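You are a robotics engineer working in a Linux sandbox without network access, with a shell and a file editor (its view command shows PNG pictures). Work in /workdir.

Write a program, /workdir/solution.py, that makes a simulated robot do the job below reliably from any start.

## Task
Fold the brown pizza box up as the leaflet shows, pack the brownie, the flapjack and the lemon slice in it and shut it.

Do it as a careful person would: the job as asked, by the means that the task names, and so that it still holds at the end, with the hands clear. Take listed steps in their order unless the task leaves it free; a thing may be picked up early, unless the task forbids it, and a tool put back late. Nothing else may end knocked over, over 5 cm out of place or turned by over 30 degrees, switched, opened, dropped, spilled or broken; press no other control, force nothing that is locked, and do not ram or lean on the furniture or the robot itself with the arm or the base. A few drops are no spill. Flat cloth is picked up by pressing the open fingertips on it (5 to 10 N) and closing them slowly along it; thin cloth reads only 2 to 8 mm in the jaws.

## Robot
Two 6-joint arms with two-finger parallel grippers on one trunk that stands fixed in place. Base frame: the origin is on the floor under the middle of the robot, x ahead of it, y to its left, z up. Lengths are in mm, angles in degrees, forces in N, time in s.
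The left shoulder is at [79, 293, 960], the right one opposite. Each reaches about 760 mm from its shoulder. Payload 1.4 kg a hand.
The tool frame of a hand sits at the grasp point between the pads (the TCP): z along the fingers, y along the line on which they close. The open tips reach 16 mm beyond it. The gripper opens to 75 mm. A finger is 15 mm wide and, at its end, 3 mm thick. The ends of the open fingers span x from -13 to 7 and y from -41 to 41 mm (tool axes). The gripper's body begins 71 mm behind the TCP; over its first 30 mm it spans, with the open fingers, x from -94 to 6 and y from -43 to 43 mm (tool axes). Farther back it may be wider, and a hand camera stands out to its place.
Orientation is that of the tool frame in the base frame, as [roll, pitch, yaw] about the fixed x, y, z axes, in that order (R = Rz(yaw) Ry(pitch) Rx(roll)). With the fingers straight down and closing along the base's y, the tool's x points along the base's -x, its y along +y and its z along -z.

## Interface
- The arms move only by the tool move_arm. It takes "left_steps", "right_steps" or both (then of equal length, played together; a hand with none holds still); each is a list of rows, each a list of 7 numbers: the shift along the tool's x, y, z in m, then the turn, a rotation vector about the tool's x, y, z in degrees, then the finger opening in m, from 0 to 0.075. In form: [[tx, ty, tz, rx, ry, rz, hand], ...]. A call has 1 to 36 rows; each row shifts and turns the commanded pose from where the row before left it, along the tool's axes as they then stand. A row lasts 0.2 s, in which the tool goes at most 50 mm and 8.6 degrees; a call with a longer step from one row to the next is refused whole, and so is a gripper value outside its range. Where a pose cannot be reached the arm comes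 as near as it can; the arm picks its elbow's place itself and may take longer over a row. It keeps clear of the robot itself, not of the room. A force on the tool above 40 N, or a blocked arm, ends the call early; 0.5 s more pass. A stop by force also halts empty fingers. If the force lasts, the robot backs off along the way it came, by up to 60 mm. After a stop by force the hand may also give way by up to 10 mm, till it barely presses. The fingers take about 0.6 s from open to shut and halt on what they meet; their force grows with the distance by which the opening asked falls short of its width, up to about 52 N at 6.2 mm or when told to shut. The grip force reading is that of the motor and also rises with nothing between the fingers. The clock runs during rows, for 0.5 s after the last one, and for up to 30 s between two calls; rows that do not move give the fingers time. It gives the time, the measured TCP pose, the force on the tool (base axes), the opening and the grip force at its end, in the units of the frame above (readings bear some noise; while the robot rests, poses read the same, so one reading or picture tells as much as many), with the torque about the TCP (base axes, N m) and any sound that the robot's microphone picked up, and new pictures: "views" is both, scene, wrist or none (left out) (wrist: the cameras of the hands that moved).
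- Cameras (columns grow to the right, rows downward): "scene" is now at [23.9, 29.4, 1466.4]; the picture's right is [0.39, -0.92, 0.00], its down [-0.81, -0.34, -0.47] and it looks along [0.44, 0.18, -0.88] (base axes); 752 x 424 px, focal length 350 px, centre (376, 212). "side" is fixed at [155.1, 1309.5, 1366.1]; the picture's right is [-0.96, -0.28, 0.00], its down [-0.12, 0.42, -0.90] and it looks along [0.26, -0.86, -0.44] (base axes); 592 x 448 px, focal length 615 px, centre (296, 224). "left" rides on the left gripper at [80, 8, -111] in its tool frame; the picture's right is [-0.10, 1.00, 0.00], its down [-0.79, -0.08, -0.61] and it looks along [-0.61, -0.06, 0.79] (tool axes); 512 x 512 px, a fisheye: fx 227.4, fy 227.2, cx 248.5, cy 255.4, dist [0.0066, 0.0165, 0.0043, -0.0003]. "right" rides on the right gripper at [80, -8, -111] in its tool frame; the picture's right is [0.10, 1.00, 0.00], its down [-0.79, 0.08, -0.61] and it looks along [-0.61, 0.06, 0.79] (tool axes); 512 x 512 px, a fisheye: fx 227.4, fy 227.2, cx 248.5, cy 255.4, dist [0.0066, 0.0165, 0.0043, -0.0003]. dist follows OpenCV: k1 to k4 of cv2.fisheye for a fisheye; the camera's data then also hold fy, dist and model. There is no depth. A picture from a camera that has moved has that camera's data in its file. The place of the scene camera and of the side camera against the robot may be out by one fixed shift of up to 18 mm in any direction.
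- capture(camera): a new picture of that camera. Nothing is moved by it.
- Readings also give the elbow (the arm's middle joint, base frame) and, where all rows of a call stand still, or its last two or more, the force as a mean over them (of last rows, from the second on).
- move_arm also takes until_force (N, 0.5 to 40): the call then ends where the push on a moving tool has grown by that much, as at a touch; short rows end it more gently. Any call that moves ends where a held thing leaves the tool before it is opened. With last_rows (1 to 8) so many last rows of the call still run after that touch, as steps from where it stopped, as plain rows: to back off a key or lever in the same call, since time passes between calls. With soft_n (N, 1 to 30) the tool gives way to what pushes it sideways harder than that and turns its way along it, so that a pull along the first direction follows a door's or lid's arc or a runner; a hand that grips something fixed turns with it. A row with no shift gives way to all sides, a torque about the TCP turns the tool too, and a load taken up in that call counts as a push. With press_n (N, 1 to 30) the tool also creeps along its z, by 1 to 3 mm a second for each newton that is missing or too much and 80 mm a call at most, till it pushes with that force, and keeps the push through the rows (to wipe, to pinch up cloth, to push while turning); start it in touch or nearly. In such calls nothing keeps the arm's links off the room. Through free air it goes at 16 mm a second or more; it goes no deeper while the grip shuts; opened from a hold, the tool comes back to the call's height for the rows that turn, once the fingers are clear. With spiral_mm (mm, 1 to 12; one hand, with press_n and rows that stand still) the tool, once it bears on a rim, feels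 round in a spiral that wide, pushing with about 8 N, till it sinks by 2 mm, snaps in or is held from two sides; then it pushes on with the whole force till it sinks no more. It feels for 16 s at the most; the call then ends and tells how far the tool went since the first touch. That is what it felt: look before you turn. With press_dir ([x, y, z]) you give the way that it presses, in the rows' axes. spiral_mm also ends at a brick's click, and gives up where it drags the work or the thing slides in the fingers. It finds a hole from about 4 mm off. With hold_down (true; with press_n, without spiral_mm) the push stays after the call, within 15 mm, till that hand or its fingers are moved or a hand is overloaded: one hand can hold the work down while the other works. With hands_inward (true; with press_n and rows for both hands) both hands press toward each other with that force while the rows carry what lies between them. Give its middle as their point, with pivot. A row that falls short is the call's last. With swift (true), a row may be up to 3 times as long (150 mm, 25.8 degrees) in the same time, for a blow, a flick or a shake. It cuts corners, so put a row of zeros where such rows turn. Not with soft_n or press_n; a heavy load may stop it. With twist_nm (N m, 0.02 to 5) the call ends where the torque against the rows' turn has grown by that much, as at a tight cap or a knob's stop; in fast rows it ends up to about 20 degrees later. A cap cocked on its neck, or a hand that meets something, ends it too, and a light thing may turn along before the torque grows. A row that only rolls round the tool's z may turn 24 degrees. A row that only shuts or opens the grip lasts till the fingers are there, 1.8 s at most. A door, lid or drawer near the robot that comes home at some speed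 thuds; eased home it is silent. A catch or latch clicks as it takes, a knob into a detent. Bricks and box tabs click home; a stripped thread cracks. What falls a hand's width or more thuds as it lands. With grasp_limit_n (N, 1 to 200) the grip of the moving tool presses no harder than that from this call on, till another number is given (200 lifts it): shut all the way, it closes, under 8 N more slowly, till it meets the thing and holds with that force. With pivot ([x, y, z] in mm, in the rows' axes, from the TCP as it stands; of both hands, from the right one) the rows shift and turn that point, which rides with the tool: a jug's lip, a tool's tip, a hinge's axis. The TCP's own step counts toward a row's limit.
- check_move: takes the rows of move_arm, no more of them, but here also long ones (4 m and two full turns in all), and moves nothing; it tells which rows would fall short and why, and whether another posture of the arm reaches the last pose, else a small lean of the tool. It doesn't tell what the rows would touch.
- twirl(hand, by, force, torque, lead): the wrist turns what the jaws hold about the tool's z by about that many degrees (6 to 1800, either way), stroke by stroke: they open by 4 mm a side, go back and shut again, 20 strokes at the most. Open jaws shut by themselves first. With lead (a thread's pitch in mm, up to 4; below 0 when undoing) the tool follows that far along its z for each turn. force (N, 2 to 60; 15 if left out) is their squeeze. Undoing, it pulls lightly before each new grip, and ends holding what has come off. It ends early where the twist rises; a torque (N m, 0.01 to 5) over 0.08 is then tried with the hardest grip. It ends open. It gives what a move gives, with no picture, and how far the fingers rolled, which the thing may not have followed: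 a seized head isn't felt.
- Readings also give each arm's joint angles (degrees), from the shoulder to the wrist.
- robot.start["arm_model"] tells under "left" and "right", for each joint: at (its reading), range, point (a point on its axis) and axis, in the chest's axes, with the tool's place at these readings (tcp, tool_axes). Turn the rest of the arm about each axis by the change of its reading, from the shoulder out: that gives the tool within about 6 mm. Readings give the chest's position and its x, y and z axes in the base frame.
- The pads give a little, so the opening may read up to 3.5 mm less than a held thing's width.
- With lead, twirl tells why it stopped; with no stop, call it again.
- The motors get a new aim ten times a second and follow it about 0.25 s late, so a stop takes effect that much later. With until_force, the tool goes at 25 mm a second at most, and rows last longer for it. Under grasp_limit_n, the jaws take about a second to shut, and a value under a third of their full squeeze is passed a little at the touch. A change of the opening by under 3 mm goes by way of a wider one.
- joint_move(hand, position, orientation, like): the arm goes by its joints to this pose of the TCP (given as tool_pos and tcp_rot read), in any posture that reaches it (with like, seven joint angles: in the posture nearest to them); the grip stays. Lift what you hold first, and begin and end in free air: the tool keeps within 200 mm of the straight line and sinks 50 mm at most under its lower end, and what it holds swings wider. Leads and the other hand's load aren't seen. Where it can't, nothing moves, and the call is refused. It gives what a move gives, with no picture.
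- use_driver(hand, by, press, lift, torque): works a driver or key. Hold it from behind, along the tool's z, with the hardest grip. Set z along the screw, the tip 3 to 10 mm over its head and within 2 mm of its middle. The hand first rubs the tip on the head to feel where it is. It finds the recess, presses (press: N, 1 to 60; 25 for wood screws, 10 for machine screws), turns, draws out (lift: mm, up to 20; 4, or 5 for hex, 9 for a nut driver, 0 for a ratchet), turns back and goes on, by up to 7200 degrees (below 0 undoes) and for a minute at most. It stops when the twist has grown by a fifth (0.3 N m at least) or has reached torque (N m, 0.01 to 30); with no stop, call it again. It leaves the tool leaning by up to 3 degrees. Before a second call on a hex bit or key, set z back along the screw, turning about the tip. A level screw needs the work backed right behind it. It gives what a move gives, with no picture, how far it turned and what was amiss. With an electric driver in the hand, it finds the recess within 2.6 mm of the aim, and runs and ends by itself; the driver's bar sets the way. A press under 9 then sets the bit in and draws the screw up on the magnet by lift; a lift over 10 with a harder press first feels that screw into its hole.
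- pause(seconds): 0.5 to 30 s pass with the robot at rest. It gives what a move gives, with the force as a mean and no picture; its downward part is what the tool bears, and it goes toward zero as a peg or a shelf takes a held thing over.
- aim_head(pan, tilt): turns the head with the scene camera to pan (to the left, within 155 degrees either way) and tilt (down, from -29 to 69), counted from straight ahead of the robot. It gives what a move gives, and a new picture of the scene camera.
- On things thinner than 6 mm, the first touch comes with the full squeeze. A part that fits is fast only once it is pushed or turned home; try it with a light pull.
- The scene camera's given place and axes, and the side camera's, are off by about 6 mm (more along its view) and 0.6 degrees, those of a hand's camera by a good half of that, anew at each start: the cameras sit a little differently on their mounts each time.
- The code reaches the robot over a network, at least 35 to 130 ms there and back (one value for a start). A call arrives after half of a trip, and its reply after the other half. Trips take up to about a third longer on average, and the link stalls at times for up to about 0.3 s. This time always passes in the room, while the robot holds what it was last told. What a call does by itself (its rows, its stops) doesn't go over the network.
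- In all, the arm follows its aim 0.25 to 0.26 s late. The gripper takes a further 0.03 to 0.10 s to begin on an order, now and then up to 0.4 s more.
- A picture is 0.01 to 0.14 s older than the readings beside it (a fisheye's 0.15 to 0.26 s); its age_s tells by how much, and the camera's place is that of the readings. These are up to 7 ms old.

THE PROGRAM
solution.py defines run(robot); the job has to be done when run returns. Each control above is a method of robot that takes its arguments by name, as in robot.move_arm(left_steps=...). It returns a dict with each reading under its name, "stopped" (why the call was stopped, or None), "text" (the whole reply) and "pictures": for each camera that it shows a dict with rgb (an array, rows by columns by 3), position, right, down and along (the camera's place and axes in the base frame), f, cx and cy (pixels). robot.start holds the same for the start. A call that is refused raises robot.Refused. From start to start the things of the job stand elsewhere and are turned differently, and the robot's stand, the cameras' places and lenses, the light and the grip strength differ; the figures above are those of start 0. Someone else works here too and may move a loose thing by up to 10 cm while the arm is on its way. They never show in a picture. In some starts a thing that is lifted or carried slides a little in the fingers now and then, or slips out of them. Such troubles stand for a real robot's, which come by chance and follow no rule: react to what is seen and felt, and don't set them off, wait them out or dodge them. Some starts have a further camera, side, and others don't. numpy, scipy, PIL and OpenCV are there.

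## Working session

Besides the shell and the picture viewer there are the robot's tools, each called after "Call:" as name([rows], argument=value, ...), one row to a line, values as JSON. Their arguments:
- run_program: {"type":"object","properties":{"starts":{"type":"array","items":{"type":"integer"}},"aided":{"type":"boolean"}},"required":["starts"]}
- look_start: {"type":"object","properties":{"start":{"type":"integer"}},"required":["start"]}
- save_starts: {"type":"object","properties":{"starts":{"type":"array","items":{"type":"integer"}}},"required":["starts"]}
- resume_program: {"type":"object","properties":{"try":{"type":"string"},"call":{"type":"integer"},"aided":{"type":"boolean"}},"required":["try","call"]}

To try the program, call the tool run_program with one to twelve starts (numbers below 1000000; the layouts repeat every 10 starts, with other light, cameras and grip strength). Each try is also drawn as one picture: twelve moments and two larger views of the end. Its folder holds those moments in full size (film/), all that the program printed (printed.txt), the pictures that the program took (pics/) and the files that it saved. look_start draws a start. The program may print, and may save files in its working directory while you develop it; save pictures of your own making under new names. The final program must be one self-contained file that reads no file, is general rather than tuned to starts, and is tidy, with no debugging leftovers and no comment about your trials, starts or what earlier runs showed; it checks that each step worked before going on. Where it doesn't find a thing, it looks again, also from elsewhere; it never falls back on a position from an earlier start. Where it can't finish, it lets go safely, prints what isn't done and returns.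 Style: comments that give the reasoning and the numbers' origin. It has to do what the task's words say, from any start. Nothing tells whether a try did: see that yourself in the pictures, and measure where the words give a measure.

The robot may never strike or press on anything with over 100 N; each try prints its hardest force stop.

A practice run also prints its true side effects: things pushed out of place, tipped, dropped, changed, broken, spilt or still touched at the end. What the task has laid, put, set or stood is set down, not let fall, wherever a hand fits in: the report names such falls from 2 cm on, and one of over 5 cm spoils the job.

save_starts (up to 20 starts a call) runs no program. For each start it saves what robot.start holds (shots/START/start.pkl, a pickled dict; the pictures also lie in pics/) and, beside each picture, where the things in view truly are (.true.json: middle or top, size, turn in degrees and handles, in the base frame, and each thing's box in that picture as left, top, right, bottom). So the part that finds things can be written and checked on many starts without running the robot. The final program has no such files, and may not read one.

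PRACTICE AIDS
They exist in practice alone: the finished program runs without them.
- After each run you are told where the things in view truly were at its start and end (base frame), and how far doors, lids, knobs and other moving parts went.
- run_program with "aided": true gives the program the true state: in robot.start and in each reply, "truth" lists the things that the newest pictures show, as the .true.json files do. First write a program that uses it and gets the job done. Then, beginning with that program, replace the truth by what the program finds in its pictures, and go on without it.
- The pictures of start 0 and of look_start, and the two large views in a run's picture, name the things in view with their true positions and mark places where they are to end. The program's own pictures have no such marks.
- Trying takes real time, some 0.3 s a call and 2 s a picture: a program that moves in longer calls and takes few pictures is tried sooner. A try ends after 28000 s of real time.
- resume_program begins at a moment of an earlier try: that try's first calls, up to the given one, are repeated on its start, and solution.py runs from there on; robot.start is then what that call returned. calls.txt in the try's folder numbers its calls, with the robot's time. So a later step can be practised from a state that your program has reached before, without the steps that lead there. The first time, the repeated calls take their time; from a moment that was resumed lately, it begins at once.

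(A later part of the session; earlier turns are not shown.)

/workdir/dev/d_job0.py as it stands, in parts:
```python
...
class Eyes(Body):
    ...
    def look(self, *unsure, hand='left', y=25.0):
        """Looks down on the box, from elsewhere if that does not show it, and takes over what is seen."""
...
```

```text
truly, at the end (base frame, mm): brown pizza box middle [434.0, 7.0, 741.0], turned 22.0 degrees; brownie middle [484.0, -168.0, 750.0], turned -6.0 degrees; brown pizza box inside top [433.0, 9.0, 743.0], turned 22.0 degrees; flapjack middle [357.0, -223.0, 750.0], turned 178.0 degrees; lemon slice middle [475.0, -221.0, 750.0], turned 179.0 degrees; brown pizza box lid flap middle [335.0, 249.0, 921.0], turned to 67.8 degrees (shut 90.0, open 0.0); brown pizza box lid middle [356.0, 197.0, 837.0], turned to 9.1 degrees (shut 90.0, open 0.0); brown pizza box right lid wing middle [441.0, 219.0, 854.0], turned to 89.6 degrees (shut 90.0, open 0.0); brown pizza box left lid wing middle [280.0, 153.0, 854.0], turned to 89.0 degrees (shut 90.0, open 0.0); brown pizza box back wall middle [389.0, 117.0, 757.0], turned to 35.5 degrees (shut 90.0, open 0.0); brown pizza box left front ear middle [411.0, -103.0, 769.0], turned to 89.6 degrees (shut 90.0, open 0.0); brown pizza box right back ear middle [456.0, 119.0, 769.0], turned to 86.6 degrees (shut 90.0, open 0.0); brown pizza box left back ear middle [341.0, 68.0, 769.0], turned to 92.4 degrees (shut 90.0, open 0.0); brown pizza box wall top middle [469.0, -79.0, 795.0], turned to 80.5 degrees (shut 90.0, open 0.0)
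truly, parts that move: brown pizza box left side turns from 90 (shut) to 0 (open) degrees: 0 at the start, 0 to 143.5 on the way, 88.8 at the end; brown pizza box left back ear turns from 90 (shut) to 0 (open) degrees: 0 at the start, -20.1 to 157.7 on the way, 92.4 at the end; brown pizza box left front ear turns from 90 (shut) to 0 (open) degrees: -0 at the start, -20.2 to 152.2 on the way, 89.6 at the end; brown pizza box back wall turns from 90 (shut) to 0 (open) degrees: -0 at the start, -1.3 to 36.6 on the way, 35.5 at the end; brown pizza box front wall turns from 90 (shut) to 0 (open) degrees: -0 at the start, -0.1 to 90.2 on the way, 89.5 at the end; brown pizza box left lid wing turns from 90 (shut) to 0 (open) degrees: 0 at the start, -0.4 to 152.5 on the way, 89 at the end; brown pizza box wall top turns from 90 (shut) to 0 (open) degrees: -0 at the start, -0.2 to 97 on the way, 80.5 at the end; brown pizza box inner wall turns from 90 (shut) to 0 (open) degrees: -0 at the start, -0.2 to 108.9 on the way, 98.6 at the end
pack the cakes: the lemon slice is nowhere to be seen
Not done: pack the cakes; shut the lid

start 56: the program ran to its end; ended at 434 s after 186 calls; force stops 0; side effects: none; picture: runs/075_start56/film.png
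truly, at the start (base frame, mm): brown pizza box middle [492.0, 44.0, 741.0], turned 18.0 degrees; brownie middle [371.0, -211.0, 750.0], turned 83.0 degrees; brown pizza box inside top [492.0, 46.0, 743.0], turned 18.0 degrees; flapjack middle [484.0, -273.0, 750.0], turned -77.0 degrees; lemon slice middle [611.0, -240.0, 750.0], turned 16.0 degrees; brown pizza box left back ear middle [342.0, 124.0, 741.0], turned to 0.0 degrees (shut 90.0, open 0.0); brown pizza box left side middle [380.0, 7.0, 741.0], turned to 0.0 degrees (shut 90.0, open 0.0); brown pizza box left lid wing middle [314.0, 243.0, 741.0], turned to 0.0 degrees (shut 90.0, open 0.0); brown pizza box back wall middle [454.0, 161.0, 741.0], turned to -0.0 degrees (shut 90.0, open 0.0); brown pizza box left front ear middle [418.0, -109.0, 741.0], turned to -0.0 degrees (shut 90.0, open 0.0); brown pizza box lid middle [417.0, 273.0, 741.0], turned to 0.0 degrees (shut 90.0, open 0.0); brown pizza box inner wall middle [549.0, -130.0, 741.0], turned to -0.0 degrees (shut 90.0, open 0.0); brown pizza box wall top middle [540.0, -102.0, 741.0], turned to -0.0 degrees (shut 90.0, open 0.0); brown pizza box front wall middle [531.0, -73.0, 741.0], turned to -0.0 degrees (shut 90.0, open 0.0); brown pizza box right back ear middle [567.0, 197.0, 741.0], turned to 0.0 degrees (shut 90.0, open 0.0); brown pizza box right side middle [605.0, 81.0, 741.0], turned to 0.0 degrees (shut 90.0, open 0.0)
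truly, at the end (base frame, mm): brown pizza box middle [437.0, 130.0, 741.0], turned 38.0 degrees; brownie middle [371.0, -211.0, 750.0], turned 83.0 degrees; brown pizza box inside top [436.0, 132.0, 743.0], turned 38.0 degrees; flapjack middle [484.0, -273.0, 750.0], turned -77.0 degrees; lemon slice middle [611.0, -240.0, 750.0], turned 16.0 degrees; brown pizza box lid flap middle [218.0, 409.0, 741.0], turned to -0.0 degrees (shut 90.0, open 0.0); brown pizza box right lid wing middle [370.0, 390.0, 742.0], turned to 0.1 degrees (shut 90.0, open 0.0); brown pizza box lid middle [288.0, 320.0, 742.0], turned to -0.0 degrees (shut 90.0, open 0.0); brown pizza box left lid wing middle [201.0, 256.0, 742.0], turned to 0.1 degrees (shut 90.0, open 0.0); brown pizza box back wall middle [361.0, 227.0, 742.0], turned to 0.0 degrees (shut 90.0, open 0.0); brown pizza box right back ear middle [454.0, 300.0, 742.0], turned to 0.0 degrees (shut 90.0, open 0.0); brown pizza box left back ear middle [282.0, 164.0, 766.0], turned to 0.0 degrees (shut 90.0, open 0.0); brown pizza box right side middle [530.0, 204.0, 742.0], turned to 0.1 degrees (shut 90.0, open 0.0); brown pizza box left side middle [357.0, 67.0, 766.0], turned to 67.2 degrees (shut 90.0, open 0.0)
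truly, parts that move: brown pizza box left back ear turns from 90 (shut) to 0 (open) degrees: 0 at the start, 0 to 0.1 on the way, 0 at the end; brown pizza box left side turns from 90 (shut) to 0 (open) degrees: 0 at the start, 0 to 130.6 on the way, 67.2 at the end; brown pizza box left lid wing turns from 90 (shut) to 0 (open) degrees: 0 at the start, 0 to 0.2 on the way, 0.1 at the end; brown pizza box back wall turns from 90 (shut) to 0 (open) degrees: -0 at the start, -0 to -0 on the way, 0 at the end; brown pizza box left front ear turns from 90 (shut) to 0 (open) degrees: -0 at the start, -0 to 0.1 on the way, 0.1 at the end; brown pizza box lid turns from 90 (shut) to 0 (open) degrees: 0 at the start, 0 to 0 on the way, -0 at the end; brown pizza box inner wall turns from 90 (shut) to 0 (open) degrees: -0 at the start, -0 to 0.4 on the way, 0.3 at the end; brown pizza box wall top turns from 90 (shut) to 0 (open) degrees: -0 at the start, -0.2 to -0 on the way, -0.1 at the end
fold the sides up: raising a side did not work
Not done: fold the sides up; fold the ears in; roll the front wall over the ears; raise the back wall and the lid; fold in the lid's wings and flap; pack the cakes; shut the lid
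```

```bash
cd /workdir; ./lg 075_start45 200 | sed -n '/MARK K9/,$p'; ./lg 075_start40 200 | sed -n '/MARK K9/,$p'
```

```text
== MARK K9 call 454 t 978.2
 confirm [1.2 -2.6 -0.3] [1.2 -2.6 -0.2] [309, 309, 272]
 463 wall grip 57.9 gap 8.9 tips [-10.5 -97.7 26.1] [-10.5 -88.8 26.1] F [-5.3 -0.7 0.4]
 fit 509 562
V 466 lid [416.2 90.3 5.7] err [-1.3 1.9 -0.9] front 90/90 top 80/80 inner 100/100 back -4/0 lid 56/ flap 68/69 side+ 90/89 fe+ 90/90 be+ 90/82 wing+ 89/ side- 90/89 fe- 90/90 be- 90/90 wing- 89/
 468 up l at [-9.5 6.8 88.1] miss [-9.5 -0.9 1.4] F [-0.3 2.2 3.] gap 0.2
 470 half l at [-2. 24.8 107.9] miss [-2. 4. -2.3] F [-0.8 -1.2 -4.3] gap 0.2
== MARK N call 470 t 1008.1
 476 astride grip 0 gap 55.5 tips [-0.7 -95.8 111.5] [-0.6 -40.9 119.7] F [-4.4 -2. 0.]
 477 fence l at [-5.8 106.1 28.7] miss [-5.8 1.1 3.7] F [-3.8 3. 2.1] gap 0.2
== MARK O call 477 t 1019.6
 63 76 push [0. 0. -1.2] miss [-2.4 -1.8 -4.3] L [-7.4 0.5 -0.5]
 63 85 push [-0.1 -0.1 -0.5] miss [-1.6 -2. -1.5] L [-7.2 0.7 -0.5]
 63 93 push [0.1 0.2 -0.5] miss [-1.1 -1.3 -0.9] L [-6.6 0.3 -0.5]
 63 101 push [0.2 0.3 -0.6] miss [-0.5 -0.5 -0.3] L [-4.1 -0.5 -0.5]
 63 110 push [0.3 0.4 -0.6] miss [-0.3 -1.6 -1.2] L [-1.2 -1. -0.1]
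 63 118 push [0.3 0.6 -0.6] miss [0.2 0.4 -0.1] L [-1.1 -1. -0.1]
 63 118 push [0.2 0.5 -0.5] miss [-0.2 0.7 -0.2] L [-1. -1. 0.]
 67 118 push [0.1 0.2 -0.3] miss [-1.7 -1.4 -3.6] L [-0. -0.5 -0.1]
 71 116 push [0.1 0.1 0.2] miss [0.1 -0.4 -0.2] L [0.3 -0.3 -0.1]
 75 113 push [0.1 0.2 0.1] miss [-0.4 -0.7 -0.3] L [0.5 -0.3 0.]
 78 110 push [0.2 0.5 -0.] miss [-1.2 0.2 0.] L [0.5 -0.5 0.1]
 80 108 push [0.5 0.6 -0.2] miss [-0.7 0.4 0.4] L [0.6 -0.8 0.2]
 489 in grip 0 gap 42 tips [-0.6 -81.5 51.1] [-0.8 -53.6 82.4] F [-0.4 1.1 1.9]
== MARK P call 489 t 1035.7
 490 free grip 0.1 gap 56.3 tips [-9.2 -116. 53.5] [-8.7 -61.2 66.3] F [-5. -3.1 -0.2]
 491 home grip 0.1 gap 55.9 tips [-15.1 -118.5 23.9] [-14.6 -63.9 36.] F [1.1 0.9 8.9]
 fit 228 380
 fit 339 392
V 497 lid [425.5 51.9 6.9] err [-2.4 6.4 -0.7] front 90/ top 80/80 inner 100/ back 18/12 lid 71/75 flap 90/76 side+ 90/89 fe+ 90/ be+ 90/103 wing+ 89/91 side- 90/89 fe- 90/90 be- 90/155 wing- 89/90
!! shut the lid shutting the lid did not work
== MARK K9 call 547 t 1202.3
 confirm [1.6 -3.4 -0.1] [1.6 -3.4 -0.1] [343, 343, 307]
 557 wall grip 51.2 gap 8.7 tips [-10. -98.2 24.4] [-10.1 -89.5 24.5] F [-3.3 -0.6 3.5]
 fit 486 536
 fit 486 536
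V 560 lid [415.3 89.3 5.5] err [-3. 0.1 -0.4] front 90/90 top 80/86 inner 100/94 back -4/ lid 57/ flap 68/68 side+ 90/89 fe+ 90/90 be+ 90/85 wing+ 89/ side- 90/89 fe- 90/90 be- 90/79 wing- 89/89
 562 up l at [-9.9 10.9 80.2] miss [-9.9 4. -4.3] F [0.4 3.1 4.5] gap 0
 564 half l at [0.1 23.3 110.2] miss [0.1 2.5 -0.] F [-0.7 -0.1 -3.1] gap 0
== MARK N call 564 t 1232
 570 astride grip 0 gap 55.6 tips [-1. -96. 110.9] [-0.8 -41. 119.2] F [-1.7 0.3 1.2]
 571 fence l at [-1.5 105.5 27.3] miss [-1.5 0.4 2.3] F [-4.7 4.1 0.9] gap 0
== MARK O call 571 t 1243.2
 63 76 push [0. 0. -1.2] miss [-3.6 -3.3 -4.1] L [-3.6 0.9 0.9]
 63 85 push [0.2 0.2 -0.8] miss [-1.4 -0.6 -1.4] L [-3.6 0.8 0.9]
 63 93 push [0.2 0.2 -0.7] miss [-1.4 -0.3 -1.] L [-3.2 0.4 0.9]
 63 101 push [0.4 0.2 -0.6] miss [-0. -0.8 -0.7] L [-3.1 0.4 0.9]
 63 110 push [0.3 0.3 -0.6] miss [0.7 -1.2 -0.2] L [-2.9 0.2 0.8]
 63 118 push [0.3 0.4 -0.6] miss [0. 0.5 -0.4] L [-2.7 0. 0.8]
 63 118 push [0.2 0.2 -0.4] miss [0.3 0.8 0.1] L [-2.6 0. 0.8]
 67 118 push [0. -0. -0.2] miss [-1.4 -1.5 -5.6] L [0.4 -1. 1.]
 71 116 push [-0.5 -0.6 0.9] miss [-0.2 0.2 -0.1] L [0.5 -0.5 0.9]
 75 113 push [-0.4 -0.7 1.] miss [0.6 -0.2 -0.8] L [0.7 -0.5 0.9]
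 78 110 push [-0.7 -0.9 1.3] miss [-0.3 0.8 0.6] L [1.8 1.1 0.6]
 80 108 push [-0.7 -1. 1.2] miss [-0.2 -0.8 -0.] L [1.8 1.1 0.6]
 583 in grip 0.1 gap 41.1 tips [-0.3 -82.4 50.9] [-0.1 -55.2 81.7] F [-0.1 1.5 2.5]
== MARK P call 583 t 1258.5
 584 free grip 0.1 gap 55.8 tips [-9.9 -114. 52.] [-9.7 -59.7 65.] F [-4.7 -4. 0.7]
 585 home grip 0.1 gap 55.7 tips [-13.6 -115.2 25.1] [-13.6 -60.8 37.3] F [0.2 1.2 8.3]
 fit 241 401
 fit 320 385
V 591 lid [424.3 51.5 4.3] err [-2.9 5.3 -0.5] front 90/ top 80/86 inner 100/ back 19/14 lid 73/75 flap 90/75 side+ 90/89 fe+ 90/ be+ 90/103 wing+ 89/91 side- 90/89 fe- 90/90 be- 90/149 wing- 89/90
!! shut the lid shutting the lid did not work
```

```bash
cd /workdir; for s in 40 45 41 42 43 46 47 48 55; do echo "--$s"; ./lg 075_start$s 250 | sed -n '/MARK K6/,/MARK K7/p' | grep -E 'lid up|^V|!!|##' | sed 's/front 90.*inner [0-9/]* //; s/side+.*//' ; done
```

```text
--40
 336 lid up l at [-2.3 41.9 177.3] miss [-2.3 1.3 -3.9] F [0.1 1.6 2.1] gap 0.1
V 340 lid [417. 92.3 7.3] err [-4.3 2.2 -0.5] back -1/3 lid 61/ flap 0/2 
--45
 301 lid up l at [-2.8 41.6 177.9] miss [-2.8 1. -3.3] F [1. 0.6 2.8] gap 0.1
V 305 lid [419.8 95.9 6.9] err [-2.6 1.4 -0.7] back -5/0 lid 64/ flap 0/2 
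--41
 272 lid up l at [-2. 40.3 177.3] miss [-2. -0.3 -3.9] F [0.4 1.3 2.8] gap 0
V 276 lid [415. 92.3 8.] err [-5.6 0.2 0.8] back 34/ lid 16/ flap 0/1 
--42
 257 lid up l at [-2.3 42.3 181.7] miss [-2.3 1.8 0.5] F [0.4 1.4 2.7] gap 0
V 261 lid [418.8 90.3 6.5] err [-1.9 -1.7 -0.3] back 36/ lid 11/ flap 0/1 
--43
 268 lid up l at [-2.2 40.1 181.1] miss [-2.2 -0.5 -0.1] F [0.3 1.5 3.8] gap 0
V 272 lid [417.3 88.3 6.8] err [-4.2 -1.1 -0.7] back 34/ lid 14/ flap 0/1 
--46
 261 lid up l at [-3.2 41.3 175.9] miss [-3.2 0.8 -5.4] F [-0.5 1.5 3.3] gap 0
V 265 lid [418.2 90.1 6.8] err [-1.7 0.2 -1.] back 35/ lid 13/ flap 0/1 
--47
 321 lid up l at [-1. 43.1 178.7] miss [-1. 2.5 -2.6] F [-0. 2.6 2.5] gap 0.1
V 325 lid [415.7 93.7 7.3] err [-2.5 -0.6 -0.2] back 35/ lid 14/ flap 0/1 
--48
 283 lid up l at [-4.4 42.3 176.4] miss [-4.4 1.7 -4.8] F [-0.5 1.4 3.6] gap 0.3
V 287 lid [415.6 92.3 7.] err [-2.6 -0.8 0.5] back 34/ lid 14/ flap 0/1 
--55
 296 lid up l at [-4.6 44. 177.4] miss [-4.6 3.4 -3.8] F [-0.9 2.4 3.4] gap 0
V 300 lid [417. 93.9 6.9] err [-2.8 -0.5 -0.7] back 34/ lid 15/ flap 0/1 
```

```bash
cd /workdir; ./lg 075_start44 210 | sed -n '/MARK K5/,$p' | sed 's/side+.*//' | head -60; echo; ./lg 075_start49 200 | grep -v ' tip ' | head -40
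```

```text
== MARK K5 call 206 t 480.1
== MARK be call 206 t 480.1
== MARK fe call 206 t 480.1
 confirm [-1.2 -0.3 -0.1] [-1.2 -0.4 -0.1] [229, 229, 226]
 214 engaged r at [-9.7 -209.3 -1.] miss [2.3 1.3 0.5] F [-5.7 -12.8 2.] gap 0
 215 lifted r at [-8.9 -164.8 54.9] miss [3.1 28.6 7.7] F [-2.3 -7.6 7.2] gap 0
 bears 34.2
 217 under r at [-14.8 -199.5 0.1] miss [-2.8 11.1 1.5] F [-4.5 -5.3 3.2] gap 0
 218 second r at [-11.6 -153.9 64.9] miss [0.4 12.2 -3.9] F [-0.9 -2.1 -3.7] gap 0
 bears 13.7
 219 up r at [-12. -86.4 94.8] miss [-0. 14.6 5.8] F [-6.5 -5. -0.1] gap 0
== MARK G call 219 t 509.2
 220 30 grip 0.1 gap 22.3 tips [-17.2 -91.4 73.] [-17.3 -70.1 79.7] F [5.7 3.8 -0.6]
 221 60 grip 0.1 gap 49.3 tips [-25.8 -115.8 41.3] [-25.1 -70.6 61.] F [0.1 -0. 1.2]
 222 90 grip 0.2 gap 60.4 tips [-28.2 -123.1 12.2] [-27. -66.8 34.3] F [-4.7 -2.6 0.8]
 225 120 grip 0.1 gap 41.1 tips [-20.1 -105.6 11.8] [-20.2 -65.4 20.1] F [-5.6 -3.9 1.4]
 226 150 grip 0 gap 28.4 tips [-14.4 -97.6 13.6] [-14.6 -69.2 15.1] F [-4.8 -4.3 0.8]
 227 low grip 0.1 gap 32.4 tips [-16.4 -101.2 1.4] [-16.3 -68.8 0.9] F [-5.4 -6. 7.9]
 228 squeezed grip 38.7 gap 0 tips [-14. -90.4 3.1] [-14. -90.4 3.1] F [5.7 5.6 -0.]
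== MARK H call 228 t 528.1
!! locking the front wall the inner wall did not close on the ears
 fit 410 439
V 231 look [422.1 109.5 3.5] err [1.7 -2. -0.7] front 2/0 top 20/41 inner 25/2 
== MARK be call 232 t 543.8
== MARK fe call 232 t 543.8
 confirm [-0.4 4.8 1.] [-0.3 3.9 1.1] [195, 201, 154]
 237 up r at [-13.8 -55.7 76.6] miss [-1.8 14.8 0.9] F [-5.5 -5. -1.2] gap 0
== MARK G call 237 t 556.4
 238 60 grip 0 gap 49.8 tips [-26.5 -116.5 34.8] [-25.8 -70.8 54.6] F [0.4 -0.2 1.7]
 239 90 grip 0.1 gap 60.6 tips [-28.7 -123.9 11.] [-27.8 -67.5 33.1] F [-4.5 -2.8 0.9]
 242 120 grip 0 gap 41.6 tips [-21.1 -106.2 12.] [-21.3 -65.4 20.4] F [-5.7 -4.3 1.3]
 243 150 grip 0.2 gap 27.8 tips [-14.9 -97. 14.4] [-15. -69.2 15.9] F [-5.9 -5.1 1.5]
 244 low grip 0.2 gap 31.6 tips [-18.7 -101.7 1.5] [-18.7 -70.1 1.1] F [-5.7 -5.8 8.]
 245 squeezed grip 42.6 gap 0 tips [-14.5 -89.4 3.1] [-14.5 -89.4 3.1] F [5.8 5.6 -0.4]
== MARK H call 245 t 573.5
!! locking the front wall the inner wall did not close on the ears
 fit 415 441
V 248 look [422.7 109.2 3.5] err [2.3 -2.3 -0.7] front 3/0 top 15/42 inner 29/2 
== MARK be call 249 t 589.1
== MARK fe call 249 t 589.1
 confirm [-1. 4.5 0.9] [-1. 3.5 1.1] [206, 209, 147]
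 254 up r at [-13.2 -56.1 76.2] miss [-1.2 15.5 -0.3] F [-6.1 -5.4 0.] gap 0.1
== MARK G call 254 t 601.7
 255 60 grip 0.1 gap 49.1 tips [-24.3 -114.8 39.4] [-23.9 -69.8 59.1] F [-0.1 0.3 1.3]
 256 90 grip 0 gap 59.9 tips [-28.1 -122.6 10.8] [-27. -66.8 32.5] F [-4.4 -2.1 1.4]
 259 120 grip 0 gap 41.3 tips [-20.9 -107.7 13.6] [-21.1 -67.2 21.8] F [-5.5 -4.6 0.3]
 260 150 grip 0 gap 28.1 tips [-15. -99. 15.7] [-15.2 -70.9 17.2] F [-6.2 -5.3 0.7]
 261 low grip 0.1 gap 31.7 tips [-19.1 -103.1 1.8] [-19.1 -71.4 1.] F [-5.7 -6. 7.9]
 262 squeezed grip 41.5 gap 0 tips [-14.9 -90.1 3.2] [-14.9 -90.1 3.2] F [5.1 5.1 -0.5]
== MARK H call 262 t 620.2
!! locking the front wall the inner wall did not close on the ears
 fit 412 439
V 265 look [423.6 107.5 3.6] err [2.2 -2.9 -0.6] front 1/0 top 28/42 inner 16/2 
== MARK be call 266 t 635.5
== MARK fe call 266 t 635.5
 confirm [-0.7 5.8 0.9] [-0.6 4.1 1.1] [195, 196, 135]
 271 up r at [-14.8 -56.3 77.3] miss [-2.8 13.8 1.7] F [-5.2 -5.5 -0.1] gap 0
== MARK G call 271 t 648.1
 272 60 grip 0 gap 49.4 tips [-26. -114.2 41.8] [-25.7 -68.9 61.6] F [1.3 1.1 1.8]
 273 90 grip 0.1 gap 60.4 tips [-30.2 -123.3 11.2] [-29.2 -67.1 33.3] F [-5.7 -1.7 1.4]

resid [2.3 0.4 5.1 0.4 1.3 0.7]
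gauge [20.2 -27.6 -1.8] edges 311 -389 scene True fingers [-0. 4.9 -2.] [-0.8 -0.6 -0.3]
== MARK K1 call 19 t 34.9
 cake brownie 0.74
V 22 found brownie [417.8 -162.5 -84.1] err [-3.5 0.4 -0.3]
 cake flapjack 0.84
V 24 found flapjack [573. -183.3 48.6] err [-2.7 -1.6 -0.6]
 cake lemon slice 0.80
V 26 found lemon slice [714.1 -168.5 -89.6] err [-2.1 -0.2 -0.8]
clear [brownie] [(brownie, False, array([346., -230., 90.]))]
 cake brownie 0.85
V 28 hover brownie [411.7 -161.2 -84.3] err [-9.6 1.7 -0.5]
 34 round r at [-162. -242.4 6.3] miss [-1. -0.1 -0.3] F [0.2 -1.1 -2.3] gap 63.8
 35 cake grip 13.9 gap 39.7 tips [-137.7 -241.6 8.6] [-177.4 -240.6 8.2] F [0.4 -0.4 -0.9]
 40 laid grip 14.2 gap 39.7 tips [-222.5 -304.1 6.5] [-261.9 -299.1 7.2] F [-0.2 -0.8 7.6]
 cake brownie 0.72
V 46 found brownie [350.1 -233.1 -88.7] err [-3.9 0.6 0.1]
clear [] []
== MARK K2 call 46 t 76
 confirm [-5.5 41.2 1.4] [0.4 2.9 1.8] [111, 108, 83]
!! sliding the box the box has been moved
 fit 270 289
 fit 270 289
V 52 look [560.5 92.1 7.] err [18.2 4.7 -0.2] 
 confirm [-16. 46.5 0.2] [-9.6 -2.6 0.6] [97, 69, 21]
!! sliding the box the box has been moved
 fit 273 293
 fit 271 293
V 59 look [562.1 94.7 7.1] err [19.9 7.3 -0.1] 
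 confirm [-15.6 44.4 0.1] [-9.4 -2.3 0.5] [97, 66, 16]
!! sliding the box the box has been moved
 fit 232 289
 fit 252 292
V 66 look [564. 92.4 7.2] err [21.8 5. 0.] 
 confirm [-43.4 43.8 -1.9] [-14.4 0.1 -0.5] [104, 54, 15]
!! sliding the box the box has been moved
 fit 28 284
 fit 274 290
V 73 look [562.7 90.3 7.1] err [20.4 2.9 -0.1] 
 confirm [-41.9 47.4 -1.8] [-14. 2.9 0.4] [103, 51, 15]
```

```bash
cd /workdir; ./lg 075_start56 200 | sed -n '/MARK K3/,$p' | head -50; echo; ./lg 075_start55 200 | sed -n '/MARK K8/,$p' | sed 's/side+.*//'; ./lg 075_start55 200 | sed -n '/MARK K1 /,/MARK K2/p'
```

```text
== MARK K3 call 68 t 124.3
 confirm [-0.1 2.7 0.4] [-0.1 2.7 0.4] [173, 173, 181]
 72 slid l at [6.1 121.8 0.8] miss [-1.9 -6.2 -0.7] F [0.3 -1.9 6.] gap 0.1
 72 slid r at [-43. -165.8 2.2] miss [-3. 4.2 -1.1] F [3.3 -0.7 7.3] gap 0.1
 fit 193 229
 fit 193 229
V 76 look [422.3 126.6 37.6] err [-1.4 1.4 -0.4] 
 confirm [3. 2.2 -0.1] [3. 2.2 -0.1] [129, 129, 114]
 86 engaged r at [-144.1 -75.8 -1.7] miss [3.7 -3.8 -0.2] F [-11.6 0.6 4.] gap 0.1
 87 lifted r at [-55. -78.4 50.8] miss [80.1 -6.4 12.3] F [-6.9 1. 0.2] gap 0.1
 bears 0.8
 89 under r at [-105.7 -72.2 9.2] miss [42.1 -0.2 10.6] F [-2.9 -0.8 0.1] gap 0.1
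 90 second r at [-76.4 -72.5 52.9] miss [50.7 -0.5 20.4] F [-6.8 -0.2 0.] gap 0.1
 bears 1.7
 97 engaged r at [-141.5 -74.4 -1.8] miss [6.3 -2.4 -0.4] F [-9.7 -0.9 4.2] gap 0.1
 98 lifted r at [-57.8 -75.6 48.8] miss [77.3 -3.6 10.2] F [-6. 0.1 0.1] gap 0.1
 bears 1.1
 100 under r at [-142. -73.3 -0.9] miss [5.8 -1.3 0.5] F [-9. -1.2 2.] gap 0.1
 101 second r at [-77.1 -73.9 51.] miss [50. -1.9 18.4] F [-5.6 -0.1 1.2] gap 0.1
 bears -0.1
 108 engaged r at [-141. -75. -1.6] miss [6.8 -3. -0.1] F [-14.4 0.5 3.] gap 0.1
 109 lifted r at [-131.5 -74.4 27.9] miss [3.6 -2.4 -10.6] F [-15.1 1.7 0.9] gap 0.1
 bears 70.1
 111 under r at [-140.5 -73.1 0.2] miss [7.3 -1.1 1.7] F [-7.9 -0.2 2.8] gap 0.1
 112 second r at [-126.2 -73.8 29.5] miss [0.8 -1.8 -3.] F [-11.3 0. -0.5] gap 0.1
 bears 45.9
 113 over r at [-67.5 -73. 40.3] miss [3.1 -1. 2.] F [-9.7 0.2 3.9] gap 0.1
 118 home r at [-76. -73.5 15.8] miss [-19. -1.5 -9.4] F [-9.9 -0.3 7.] gap 0.1
 fit 204 223
V 125 look [426.9 130.5 38.4] err [1.3 3.3 0.4] side- 78/77 be- 2/0
 confirm [1.6 0.3 -0.4] [1.6 0.3 -0.4] [136, 136, 136]
 132 over r at [-51.7 -70.7 42.9] miss [23.3 1.3 2.2] F [-7.9 -0.1 1.8] gap 0.1
 133 home r at [-49.7 -71.4 13.7] miss [7.4 0.6 -11.4] F [-7.3 0.1 1.5] gap 0.1
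 fit 194 231
V 140 look [428. 129.9 38.5] err [2.3 2.7 0.5] side- 64/64 be- -8/0
 confirm [0.4 0.4 -0.4] [0.4 0.4 -0.4] [136, 136, 136]
 147 over r at [-51.4 -69.6 39.3] miss [21.5 2.4 -0.4] F [-6.6 0.2 0.7] gap 0.1
 148 home r at [-50.8 -71.1 11.8] miss [6.3 0.9 -13.3] F [-7.7 0.6 1.6] gap 0.1
 fit 202 222
V 155 look [426.9 130. 38.4] err [1.2 2.8 0.4] side- 67/66 be- 4/0
 confirm [1.2 0.3 -0.3] [1.2 0.3 -0.3] [136, 136, 135]
 162 over r at [-51.1 -70.9 40.5] miss [20.1 1.1 1.8] F [-8.2 0.1 0.] gap 0.1
 163 home r at [-50.4 -71.6 14.] miss [6.6 0.4 -11.2] F [-7.6 0.8 0.] gap 0.1
 fit 196 231
V 170 look [426.6 130. 38.4] err [1. 2.8 0.4] side- 65/64 be- -8/0
 confirm [2.4 -0.7 -0.4] [2.4 -0.7 -0.4] [140, 140, 139]
 177 over r at [-50.7 -70.4 40.9] miss [21.9 1.6 1.4] F [-6.4 -0.5 0.5] gap 0.1
 178 home r at [-52.5 -70.7 12.7] miss [4.6 1.3 -12.5] F [-8.3 -0.2 1.1] gap 0.1
 fit 195 232
V 185 look [427.2 129.4 38.4] err [1.6 3.3 0.4] side- 68/67 be- -8/0

== MARK K8 call 348 t 818.4
 fit 415 497
 fit 415 497
V 354 look [429.7 7.8 22.5] err [1. -1.8 -0.] front 90/90 top 80/80 inner 100/99 back 36/ lid 7/ flap 68/68 
 cake brownie 0.55
V 357 found brownie [478. -166. -6.7] err [-2.5 -1.1 -1.3]
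 cake flapjack 0.73
V 359 found flapjack [351.1 -221.2 -2.4] err [-2.9 0.1 -0.9]
 cake lemon slice 0.47
 cake lemon slice 0.48
 cake lemon slice 0.47
 cake lemon slice 0.41
!! pack the cakes the lemon slice is nowhere to be seen
== MARK K1 call 19 t 35.9
 cake brownie 0.78
V 22 found brownie [408.8 -145.6 -4.1] err [-0.7 -0.9 -1.1]
 cake flapjack 0.76
V 24 found flapjack [395.4 -20.2 -52.9] err [0. -1.2 1.2]
 cake lemon slice 0.87
V 26 found lemon slice [526.9 -37.7 -19.9] err [-0.9 -1. -0.8]
clear [flapjack, lemon slice] [(flapjack, False, array([352., -220., 0.])), (lemon slice, True, array([522. , -160. , -19.9]))]
 cake flapjack 0.78
V 28 hover flapjack [386.3 -23.1 -53.9] err [-9.1 -4.1 0.1]
 33 round r at [-198.3 -277.5 7.8] miss [-0.5 -0.2 1.2] F [0.1 0.2 2.9] gap 63.6
 34 cake grip 16 gap 39.9 tips [-179.7 -271.7 6.3] [-218.3 -281.7 6.2] F [-1.4 -0.4 2.8]
 38 laid grip 16.1 gap 39.9 tips [-328.2 -449.3 9.3] [-313.2 -412.3 9.2] F [-1.1 -0.9 8.3]
 cake flapjack 0.81
V 43 found flapjack [359.6 -220.2 -1.5] err [-0.2 -1.5 -0.5]
clear [lemon slice] [(lemon slice, True, array([522. , -160. , -19.9]))]
 cake lemon slice 0.63
V 45 hover lemon slice [527. -45.7 -19.5] err [-0.7 -8.9 -0.5]
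 51 drawn r at [-123.1 -449.3 24.7] miss [3. -6. 4.6] F [4.5 0.9 3.6] gap 0
 cake lemon slice 0.83
V 55 found lemon slice [532.7 -152.1 -31.6] err [0.1 -0.4 -1.5]
clear [lemon slice] [(lemon slice, False, array([472., -220., 0.]))]
 cake lemon slice 0.72
V 57 hover lemon slice [527.5 -161.5 -30.6] err [-5.1 -9.8 -0.6]
 62 round r at [-129.7 -436.4 6.] miss [-0.9 0.9 -0.6] F [-0.4 -0.9 2.1] gap 63.8
 63 cake grip 15.6 gap 39.7 tips [-146.2 -449.5 4.] [-114.7 -425.4 3.9] F [-0.6 -0.8 3.2]
 69 laid grip 15.7 gap 39.7 tips [-216.7 -493.7 4.6] [-201.6 -457. 4.7] F [-0.1 -1.3 3.2]
 cake lemon slice 0.69
V 74 found lemon slice [476.9 -214.3 -2.2] err [-0.8 0.3 -2.2]
clear [] []
== MARK K2 call 74 t 130.3
```

```bash
cd /workdir; python3 - <<'E'
import glob,re
for d in sorted(glob.glob('runs/07[25]_*')):
    out=[]
    for l in open(d+'/log.txt'):
        if 'MARK K4' in l: break
        m=re.match(r'\s+\d+ (lifted|under|second|over|home) (\w) at \[(.*?)\] miss \[(.*?)\]',l)
        if m:
            a=[float(x) for x in m[3].split()]; b=[float(x) for x in m[4].split()]; s=1 if m[2]=='r' else -1
            out.append('%s%d,%d'%(m[1][0].upper() if m[2]=='r' else m[1][0],round(b[0]*s),round(b[2])))
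        m=re.match(r'V \d+ look.*',l)
        if m and 'side' in l: out.append('|'+' '.join(x for x in re.findall(r'side. \S+',l)[:1])+'|')
    print(d[-2:],' '.join(out))
E
```

```text
30 L77,4 U5,2 S-10,-10 O5,2 H2,3 |side- 87/87| l1,-12 u5,3 s-5,-6 o7,-5 h0,1 |side+ 87/87|
31 L77,3 U8,2 S52,19 L5,-10 U9,3 S8,0 O3,-1 H1,1 |side- 85/85| l2,-13 u6,1 s-4,-6 o8,-6 h0,2 |side+ 85/85|
32 L75,1 U4,2 S-8,-5 O11,2 H6,6 |side- 87/86| l4,-10 u6,1 s-2,-5 o6,-2 h1,1 |side+ 86/85|
33 L1,-11 U5,2 S3,0 O2,0 H1,3 |side- 86/86| l2,-13 u6,3 s-4,-4 o7,-4 h0,2 |side+ 83/84|
34 L76,4 U7,2 S-6,-7 O9,2 H6,5 |side- 87/86| l2,-10 u6,3 s-3,-4 o7,-3 h0,2 |side+ 85/85|
35 L76,6 U8,3 S44,11 L6,-10 U9,4 S4,-3 O3,1 H1,3 |side- 85/84| l0,-15 u6,4 s-9,-9 o3,-5 h-2,0 |side+ 86/85|
36 L74,2 U6,2 S48,12 L9,-6 U8,2 S16,1 O3,0 H2,2 |side- 85/84| l1,-14 u6,2 s-7,-10 o9,-5 h1,2 |side+ 86/85|
37 L2,-11 U7,1 S-1,-4 O6,1 H4,3 |side- 87/86| l2,-12 u6,2 s-1,-4 o7,-3 h2,2 |side+ 86/86|
38 L1,-11 U6,2 S1,-2 O2,0 H0,2 |side- 86/86| l2,-14 u6,2 s-3,-5 o4,-2 h0,1 |side+ 84/84|
39 L78,7 U9,2 S51,18 L5,-11 U10,2 S0,-5 O7,2 H4,4 |side- 85/84| l1,-12 u4,1 s-4,-4 o8,-6 h-1,1 |side+ 86/85|
40 L1,-10 U5,1 S-4,-5 O5,1 H2,3 |side- 86/86| l0,-13 u5,3 s-7,-6 o6,-4 h-1,2 |side+ 86/86|
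41 L2,-8 U6,2 S10,4 O1,0 H-1,2 |side- 85/85| l1,-13 u4,2 s-6,-6 o7,-6 h-2,1 |side+ 84/84|
42 L2,-12 U6,2 S1,-2 O4,0 H2,3 |side- 86/86| |side- 86/86| l3,-10 u5,1 s-1,-3 o5,-4 h0,1 |side+ 85/85|
43 L81,11 U6,2 S51,20 L0,-14 U6,2 S1,-2 O4,1 H3,3 |side- 86/86| |side- 86/86| l3,-9 u4,2 s0,-3 o4,-3 h0,1 |side+ 86/86|
44 L82,15 U5,1 S52,21 L1,-12 U5,3 S-4,-6 O7,1 H4,4 |side- 85/85| l5,-11 u7,2 s0,-4 o6,-3 h1,1 |side+ 84/84|
45 L1,-10 U5,1 S-2,-3 O4,0 H1,2 |side- 86/86| l3,-12 u6,3 s-2,-5 o8,-3 h2,2 |side+ 85/85|
46 L74,3 U5,2 S-7,-6 O10,3 H7,6 |side- 86/86| l5,-11 u8,1 s1,-4 o7,-3 h1,2 |side+ 84/84|
47 L-1,-15 U6,1 S-5,-6 O8,0 H3,4 |side- 86/86| l3,-9 u6,3 s0,-2 o4,-2 h0,3 |side+ 84/85|
48 L3,-12 U7,3 S1,-2 O7,1 H4,4 |side- 85/85| l2,-11 u6,3 s-1,-3 o8,-4 h2,3 |side+ 86/86|
49 
55 L1,-9 U6,4 S7,2 O2,0 H0,2 |side- 86/85| l0,-16 u6,2 s-7,-9 o5,-5 h-1,1 |side+ 84/84|
56 L80,12 U42,11 S51,20 L77,10 U6,0 S50,18 L4,-11 U7,2 S1,-3 O3,2 H-19,-9 |side- 78/77| O23,2 H7,-11 |side- 64/64| O22,0 H6,-13 |side- 67/66| O20,2 H7,-11 |side- 65/64| O22,1 H5,-12 |side- 68/67|
```

```bash
cd /workdir; grep -h -E '^(resid|gauge)' runs/07[25]_*/log.txt | paste - - - - | sed 's/  */ /g; s/edges [0-9. -]*scene//g; s/resid//g; s/gauge//g' | cut -c1-250; ./lg 075_start49 200 | head -8; cd dev; cat vv.py
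```

```text
 [0.5 0.4 1.2 0.2 0.6 2.2]	 [2.9 5.6 0.3]  True fingers [ 1.9 2.1 -3. ] [ 1.2 0.6 -2.7]	 [0.9 1.3 1. 1.3 0.9 1.7]	 [ 0.6 0.8 -0.6]  True fingers [ 1.5 1.2 -2.8] [ 1.1 0.6 -2.7]
 [0.9 0.6 0.8 0.3 1.2 2.3]	 [-5.7 4.1 -0.2]  True fingers [ 1.4 -1. -3.6] [1. 0.8 1.5]	 [0.9 1.3 1.1 1.1 1.2 1.6]	 [-7.8 1.9 0.8]  True fingers [ 1.3 -0.9 -3.5] [1. 0.8 1.4]
 [0.9 0.3 1.4 0.7 1.7 1.7]	 [-6.8 9.8 0.9]  True fingers [-1.6 1.3 6.1] [-3.7 1.2 5.1]	 [0.9 0.9 1.4 1.3 1.6 1.8]	 [-6.9 7.8 1.5]  True fingers [-1.3 1.1 6.4] [-3.6 1.2 5.3]
 [1.1 1.1 1.1 0.6 0.8 3.2]	 [-10.3 7.9 0.9]  True fingers [ 5.3 -1. -5.6] [-3.4 -1.6 0.3]	 [1. 1. 1. 1. 1.1 2.2]	 [-11.9 9.3 1.4]  True fingers [ 5.4 -1.1 -5.8] [-3.6 -1.4 0.1]
 [0.2 0.2 0.3 0.6 0.6 2.7]	 [-3.2 7.2 0.7]  True fingers [-2.5 3. -1.2] [-1.1 0.3 0.9]	 [0.8 1. 0.9 1.1 1. 2.3]	 [-4.8 7.3 0.9]  True fingers [-2.4 3. -1. ] [-1. 0.5 1.2]
 [1.3 0.4 1.6 0.4 0.9 0.9]	 [-7.1 6. 1.2]  True fingers [-5.2 0.2 6.5] [ 0.8 -4.2 0.1]	 [1.1 1.1 1.2 1.4 0.8 1.4]	 [-7.4 1.5 0.1]  True fingers [-4.9 -0.1 5.6] [ 0.7 -4.1 0. ]
 [ 4.5 5.1 14.3 0.4 1. 1.6]	 [1.5 6.9 1.6]  True fingers [-2.4 1.2 -2.3] [-1.4 1.9 1.9]	 [4.4 7.9 8. 1.8 1.3 1.2]	 [-14.2 -2.3 0.2]  True fingers [-2.3 1.3 -2.9] [-1.1 1.8 1.5]
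 [0.9 0.5 1. 0.2 0.7 1.8]	 [0.1 9.9 1.8]  True fingers [-1.9 -0.7 2.1] [-1. 2.5 3.9]	 [1.2 1. 0.7 1.2 1. 2.1]	 [3.4 4.9 0.7]  True fingers [-2.1 -0.3 2. ] [-0.9 2.6 3.6]
 [0.3 0.3 1.5 0.4 0.6 2.3]	 [ 3.5 11.3 1.3]  True fingers [ 1.2 0.2 -3.3] [ 2.5 0.5 -3. ]	 [0.8 1.3 1.1 1.2 1.2 2.1]	 [5.5 6.3 1. ]  True fingers [ 0.8 0.2 -3.2] [ 2.2 0.5 -3.3]
 [1.5 0.7 1.2 0.5 2. 2.3]	 [-12.8 5.6 1.3]  True fingers [-0.7 2.7 1.7] [ 2.1 -2.5 3.5]	 [1. 1.2 1.2 1.2 1.9 1.7]	 [-13.4 3.4 0.6]  True fingers [-1.1 2.6 1.7] [ 2. -2.4 4.1]
 [0.8 0.6 0.9 0.2 0.8 2.5]	 [2.6 6.2 0.3]  True fingers [ 3. 5. -0.5] [-2.5 3. 2.8]	 [0.9 1.2 1. 1.2 1. 1.8]	 [ 0.4 1.2 -0.1]  True fingers [ 3.1 4.9 -0.5] [-2.2 2.9 2.7]
 [1.2 0.8 1.8 0.4 1.6 3.4]	 [-7.7 5.9 -0. ]  True fingers [ 0.6 -0.7 -2.4] [-0.1 0. 2.1]	 [1. 1.2 1.4 1.2 1.7 2.3]	 [-7.5 2.2 0.2]  True fingers [ 0.1 -0.6 -1.6] [-0.3 0.2 2.5]
 [0.8 0.6 0.6 0.3 0.8 2.5]	 [-7.4 8.7 0.6]  True fingers [-2.6 -3.3 -3.2] [ 3. 1.7 -4.7]	 [0.7 1. 1. 0.9 0.9 2. ]	 [-7.9 7.1 0.8]  True fingers [-2.6 -3.3 -3.1] [ 2.9 2.2 -4.7]
 [1. 0.5 0.7 0.4 1.3 2.6]	 [-6.1 3.8 1. ]  True fingers [-2.3 -1.2 -0.9] [-1.4 0. 5.6]	 [1.1 1.1 0.9 1.2 1.3 2.2]	 [-9.7 8.4 1.5]  True fingers [-2.8 -1.4 -0.3] [-1.1 -0.1 5.1]
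 [0.3 0.7 0.9 0.6 0.9 1.9]	 [-4.7 2.6 0.2]  True fingers [ 1.9 -0.1 -2.2] [-0.9 -2. 4.4]	 [1. 1.2 0.9 1.1 1.3 2.2]	 [-5. 6.4 1.2]  True fingers [ 2. 0.4 -2.3] [-1.5 -1.8 5.6]
 [1.4 0.7 1.2 0.2 0.6 1.8]	 [-7.4 7.3 1. ]  True fingers [1.6 0.2 1.9] [-0.4 -1.8 2. ]	 [1.4 1. 1.1 1.2 0.9 1.5]	 [-6.9 2.4 0.6]  True fingers [ 1.6 -0.4 1.9] [-0.4 -1.9 2. ]
 [ 7.8 1.7 14.5 0.5 1.5 2.2]	 [-0.7 5.3 0.1]  True fingers [-4.7 0. -0.2] [-2.8 -2.4 0.4]	 [7. 5. 9.3 1.4 1.2 1.4]	 [-6.1 -8.7 -2.2]  True fingers [-4.5 0.1 -0.5] [-2.6 -2.6 0.2]
 [1.1 0.4 1.3 0.2 0.9 2.2]	 [-1.4 11.4 2.2]  True fingers [-0.9 -2.2 7.5] [-3.7 -0.6 5.3]	 [1.2 1.2 1.1 1.2 1. 2.2]	 [1.9 5.3 0.5]  True fingers [-1.2 -2.5 7.6] [-4. -0.5 5.9]
 [0.6 0.6 1.2 0.4 0.6 2.5]	 [ 5.6 10.6 1. ]  True fingers [ 0.4 3.7 -1.8] [-3.8 -2. 0.6]	 [1. 1.3 1.1 1.1 1.6 2.1]	 [6.8 7.1 0.6]  True fingers [ 0.5 3.7 -1.6] [-3.8 -1.9 0.9]
 [2.3 0.4 5.1 0.4 1.3 0.7]	 [ 20.2 -27.6 -1.8]  True fingers [-0. 4.9 -2. ] [-0.8 -0.6 -0.3]	 [1.1 0.8 1.5 0.3 0.8 1.8]	 [-5.9 6.4 1. ]  True fingers [-1.6 3. -0.9] [ 0.2 -1.3 3.5]
 [1.7 1.1 0.9 1.3 1. 1.6]	 [-6.5 2.4 0.6]  True fingers [-1.6 3.1 -1. ] [-0.1 -1.3 3.6]	 [0.8 0.7 1. 0.8 1.3 2.4]	 [-10.7 2. 0.7]  True fingers [-3. -3.9 -0.7] [-8.5 0.2 11.5]
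 [1. 1.1 1.5 1.5 1.1 1.8]	 [-11.3 -3.9 -0. ]  True fingers [-3.4 -4. -0.2] [-8.5 0.3 11.5]		
left tip [-0. 4.7 -4.6] fit True
left tip [-0. 5.2 -4.] fit True
left tip [-0.3 4.9 -3.] fit True
right tip [-1. -0.5 -2.3] fit True
right tip [-0.8 -0.6 -1.9] fit True
right tip [8.1 -4.7 -14.3] fit True
resid [2.3 0.4 5.1 0.4 1.3 0.7]
gauge [20.2 -27.6 -1.8] edges 311 -389 scene True fingers [-0. 4.9 -2.] [-0.8 -0.6 -0.3]
# vv.py RUN n n n ... : draws kept views with the model of that moment
exec(''.join(open('/workdir/dev/'+f).read() for f in ['a_core.py','b_box.py','c_see.py','d_job0.py','z_dev.py']))
import glob,sys
from util import save,grid
LOG=print
def kept(run,n):
    d=sorted(glob.glob(f'/workdir/runs/{run}*'))[-1]
    cam,p,R,pic,box,cakes,truth,g=pickle.load(open(f'{d}/view_{int(n):03d}.pkl','rb'))
    pic['rgb']=cv2.imdecode(pic['rgb'],1); v=View(pic); v.p,v.R=p,R
    return v,obj(box),obj(cakes),truth,g
def draw(view,things,k=1,crop=None):
    im=(255*(view.rgb/np.percentile(view.rgb,99)).clip(0,1)**.8).astype(np.uint8)
    im=cv2.resize(im,None,fx=k,fy=k,interpolation=cv2.INTER_CUBIC)
    for t in things:
        L=Outline(t,view); f,h,s=L.steps(1.5)
        for uv,hh,ss in zip(L.uv,h,s): cv2.circle(im,tuple(((uv+.5)*k-.5).round().astype(int).tolist()),0 if k<2 else 1,(0,255,0) if hh>.1 else (255,0,0) if ss else (0,0,255),-1)
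    if 'dist' in view.lens: im=im[::-1,::-1]
    else: im=im[:,120:632]; im=np.pad(im,((0,88),(0,0),(0,0))) if k==1 else im
    return np.ascontiguousarray(im if crop is None else im[crop[1]*k:crop[3]*k,crop[0]*k:crop[2]*k])
if __name__=='__main__' and sys.argv[0]=='vv.py':
    ims=[]
    for n in sys.argv[2:]:
        v,b,c,t,g=kept(sys.argv[1],n); im=draw(v,[b]); cv2.putText(im,n,(3,14),0,.5,(255,255,0),1); ims.append(im)
    save('a',grid(ims,min(3,len(ims))))
```

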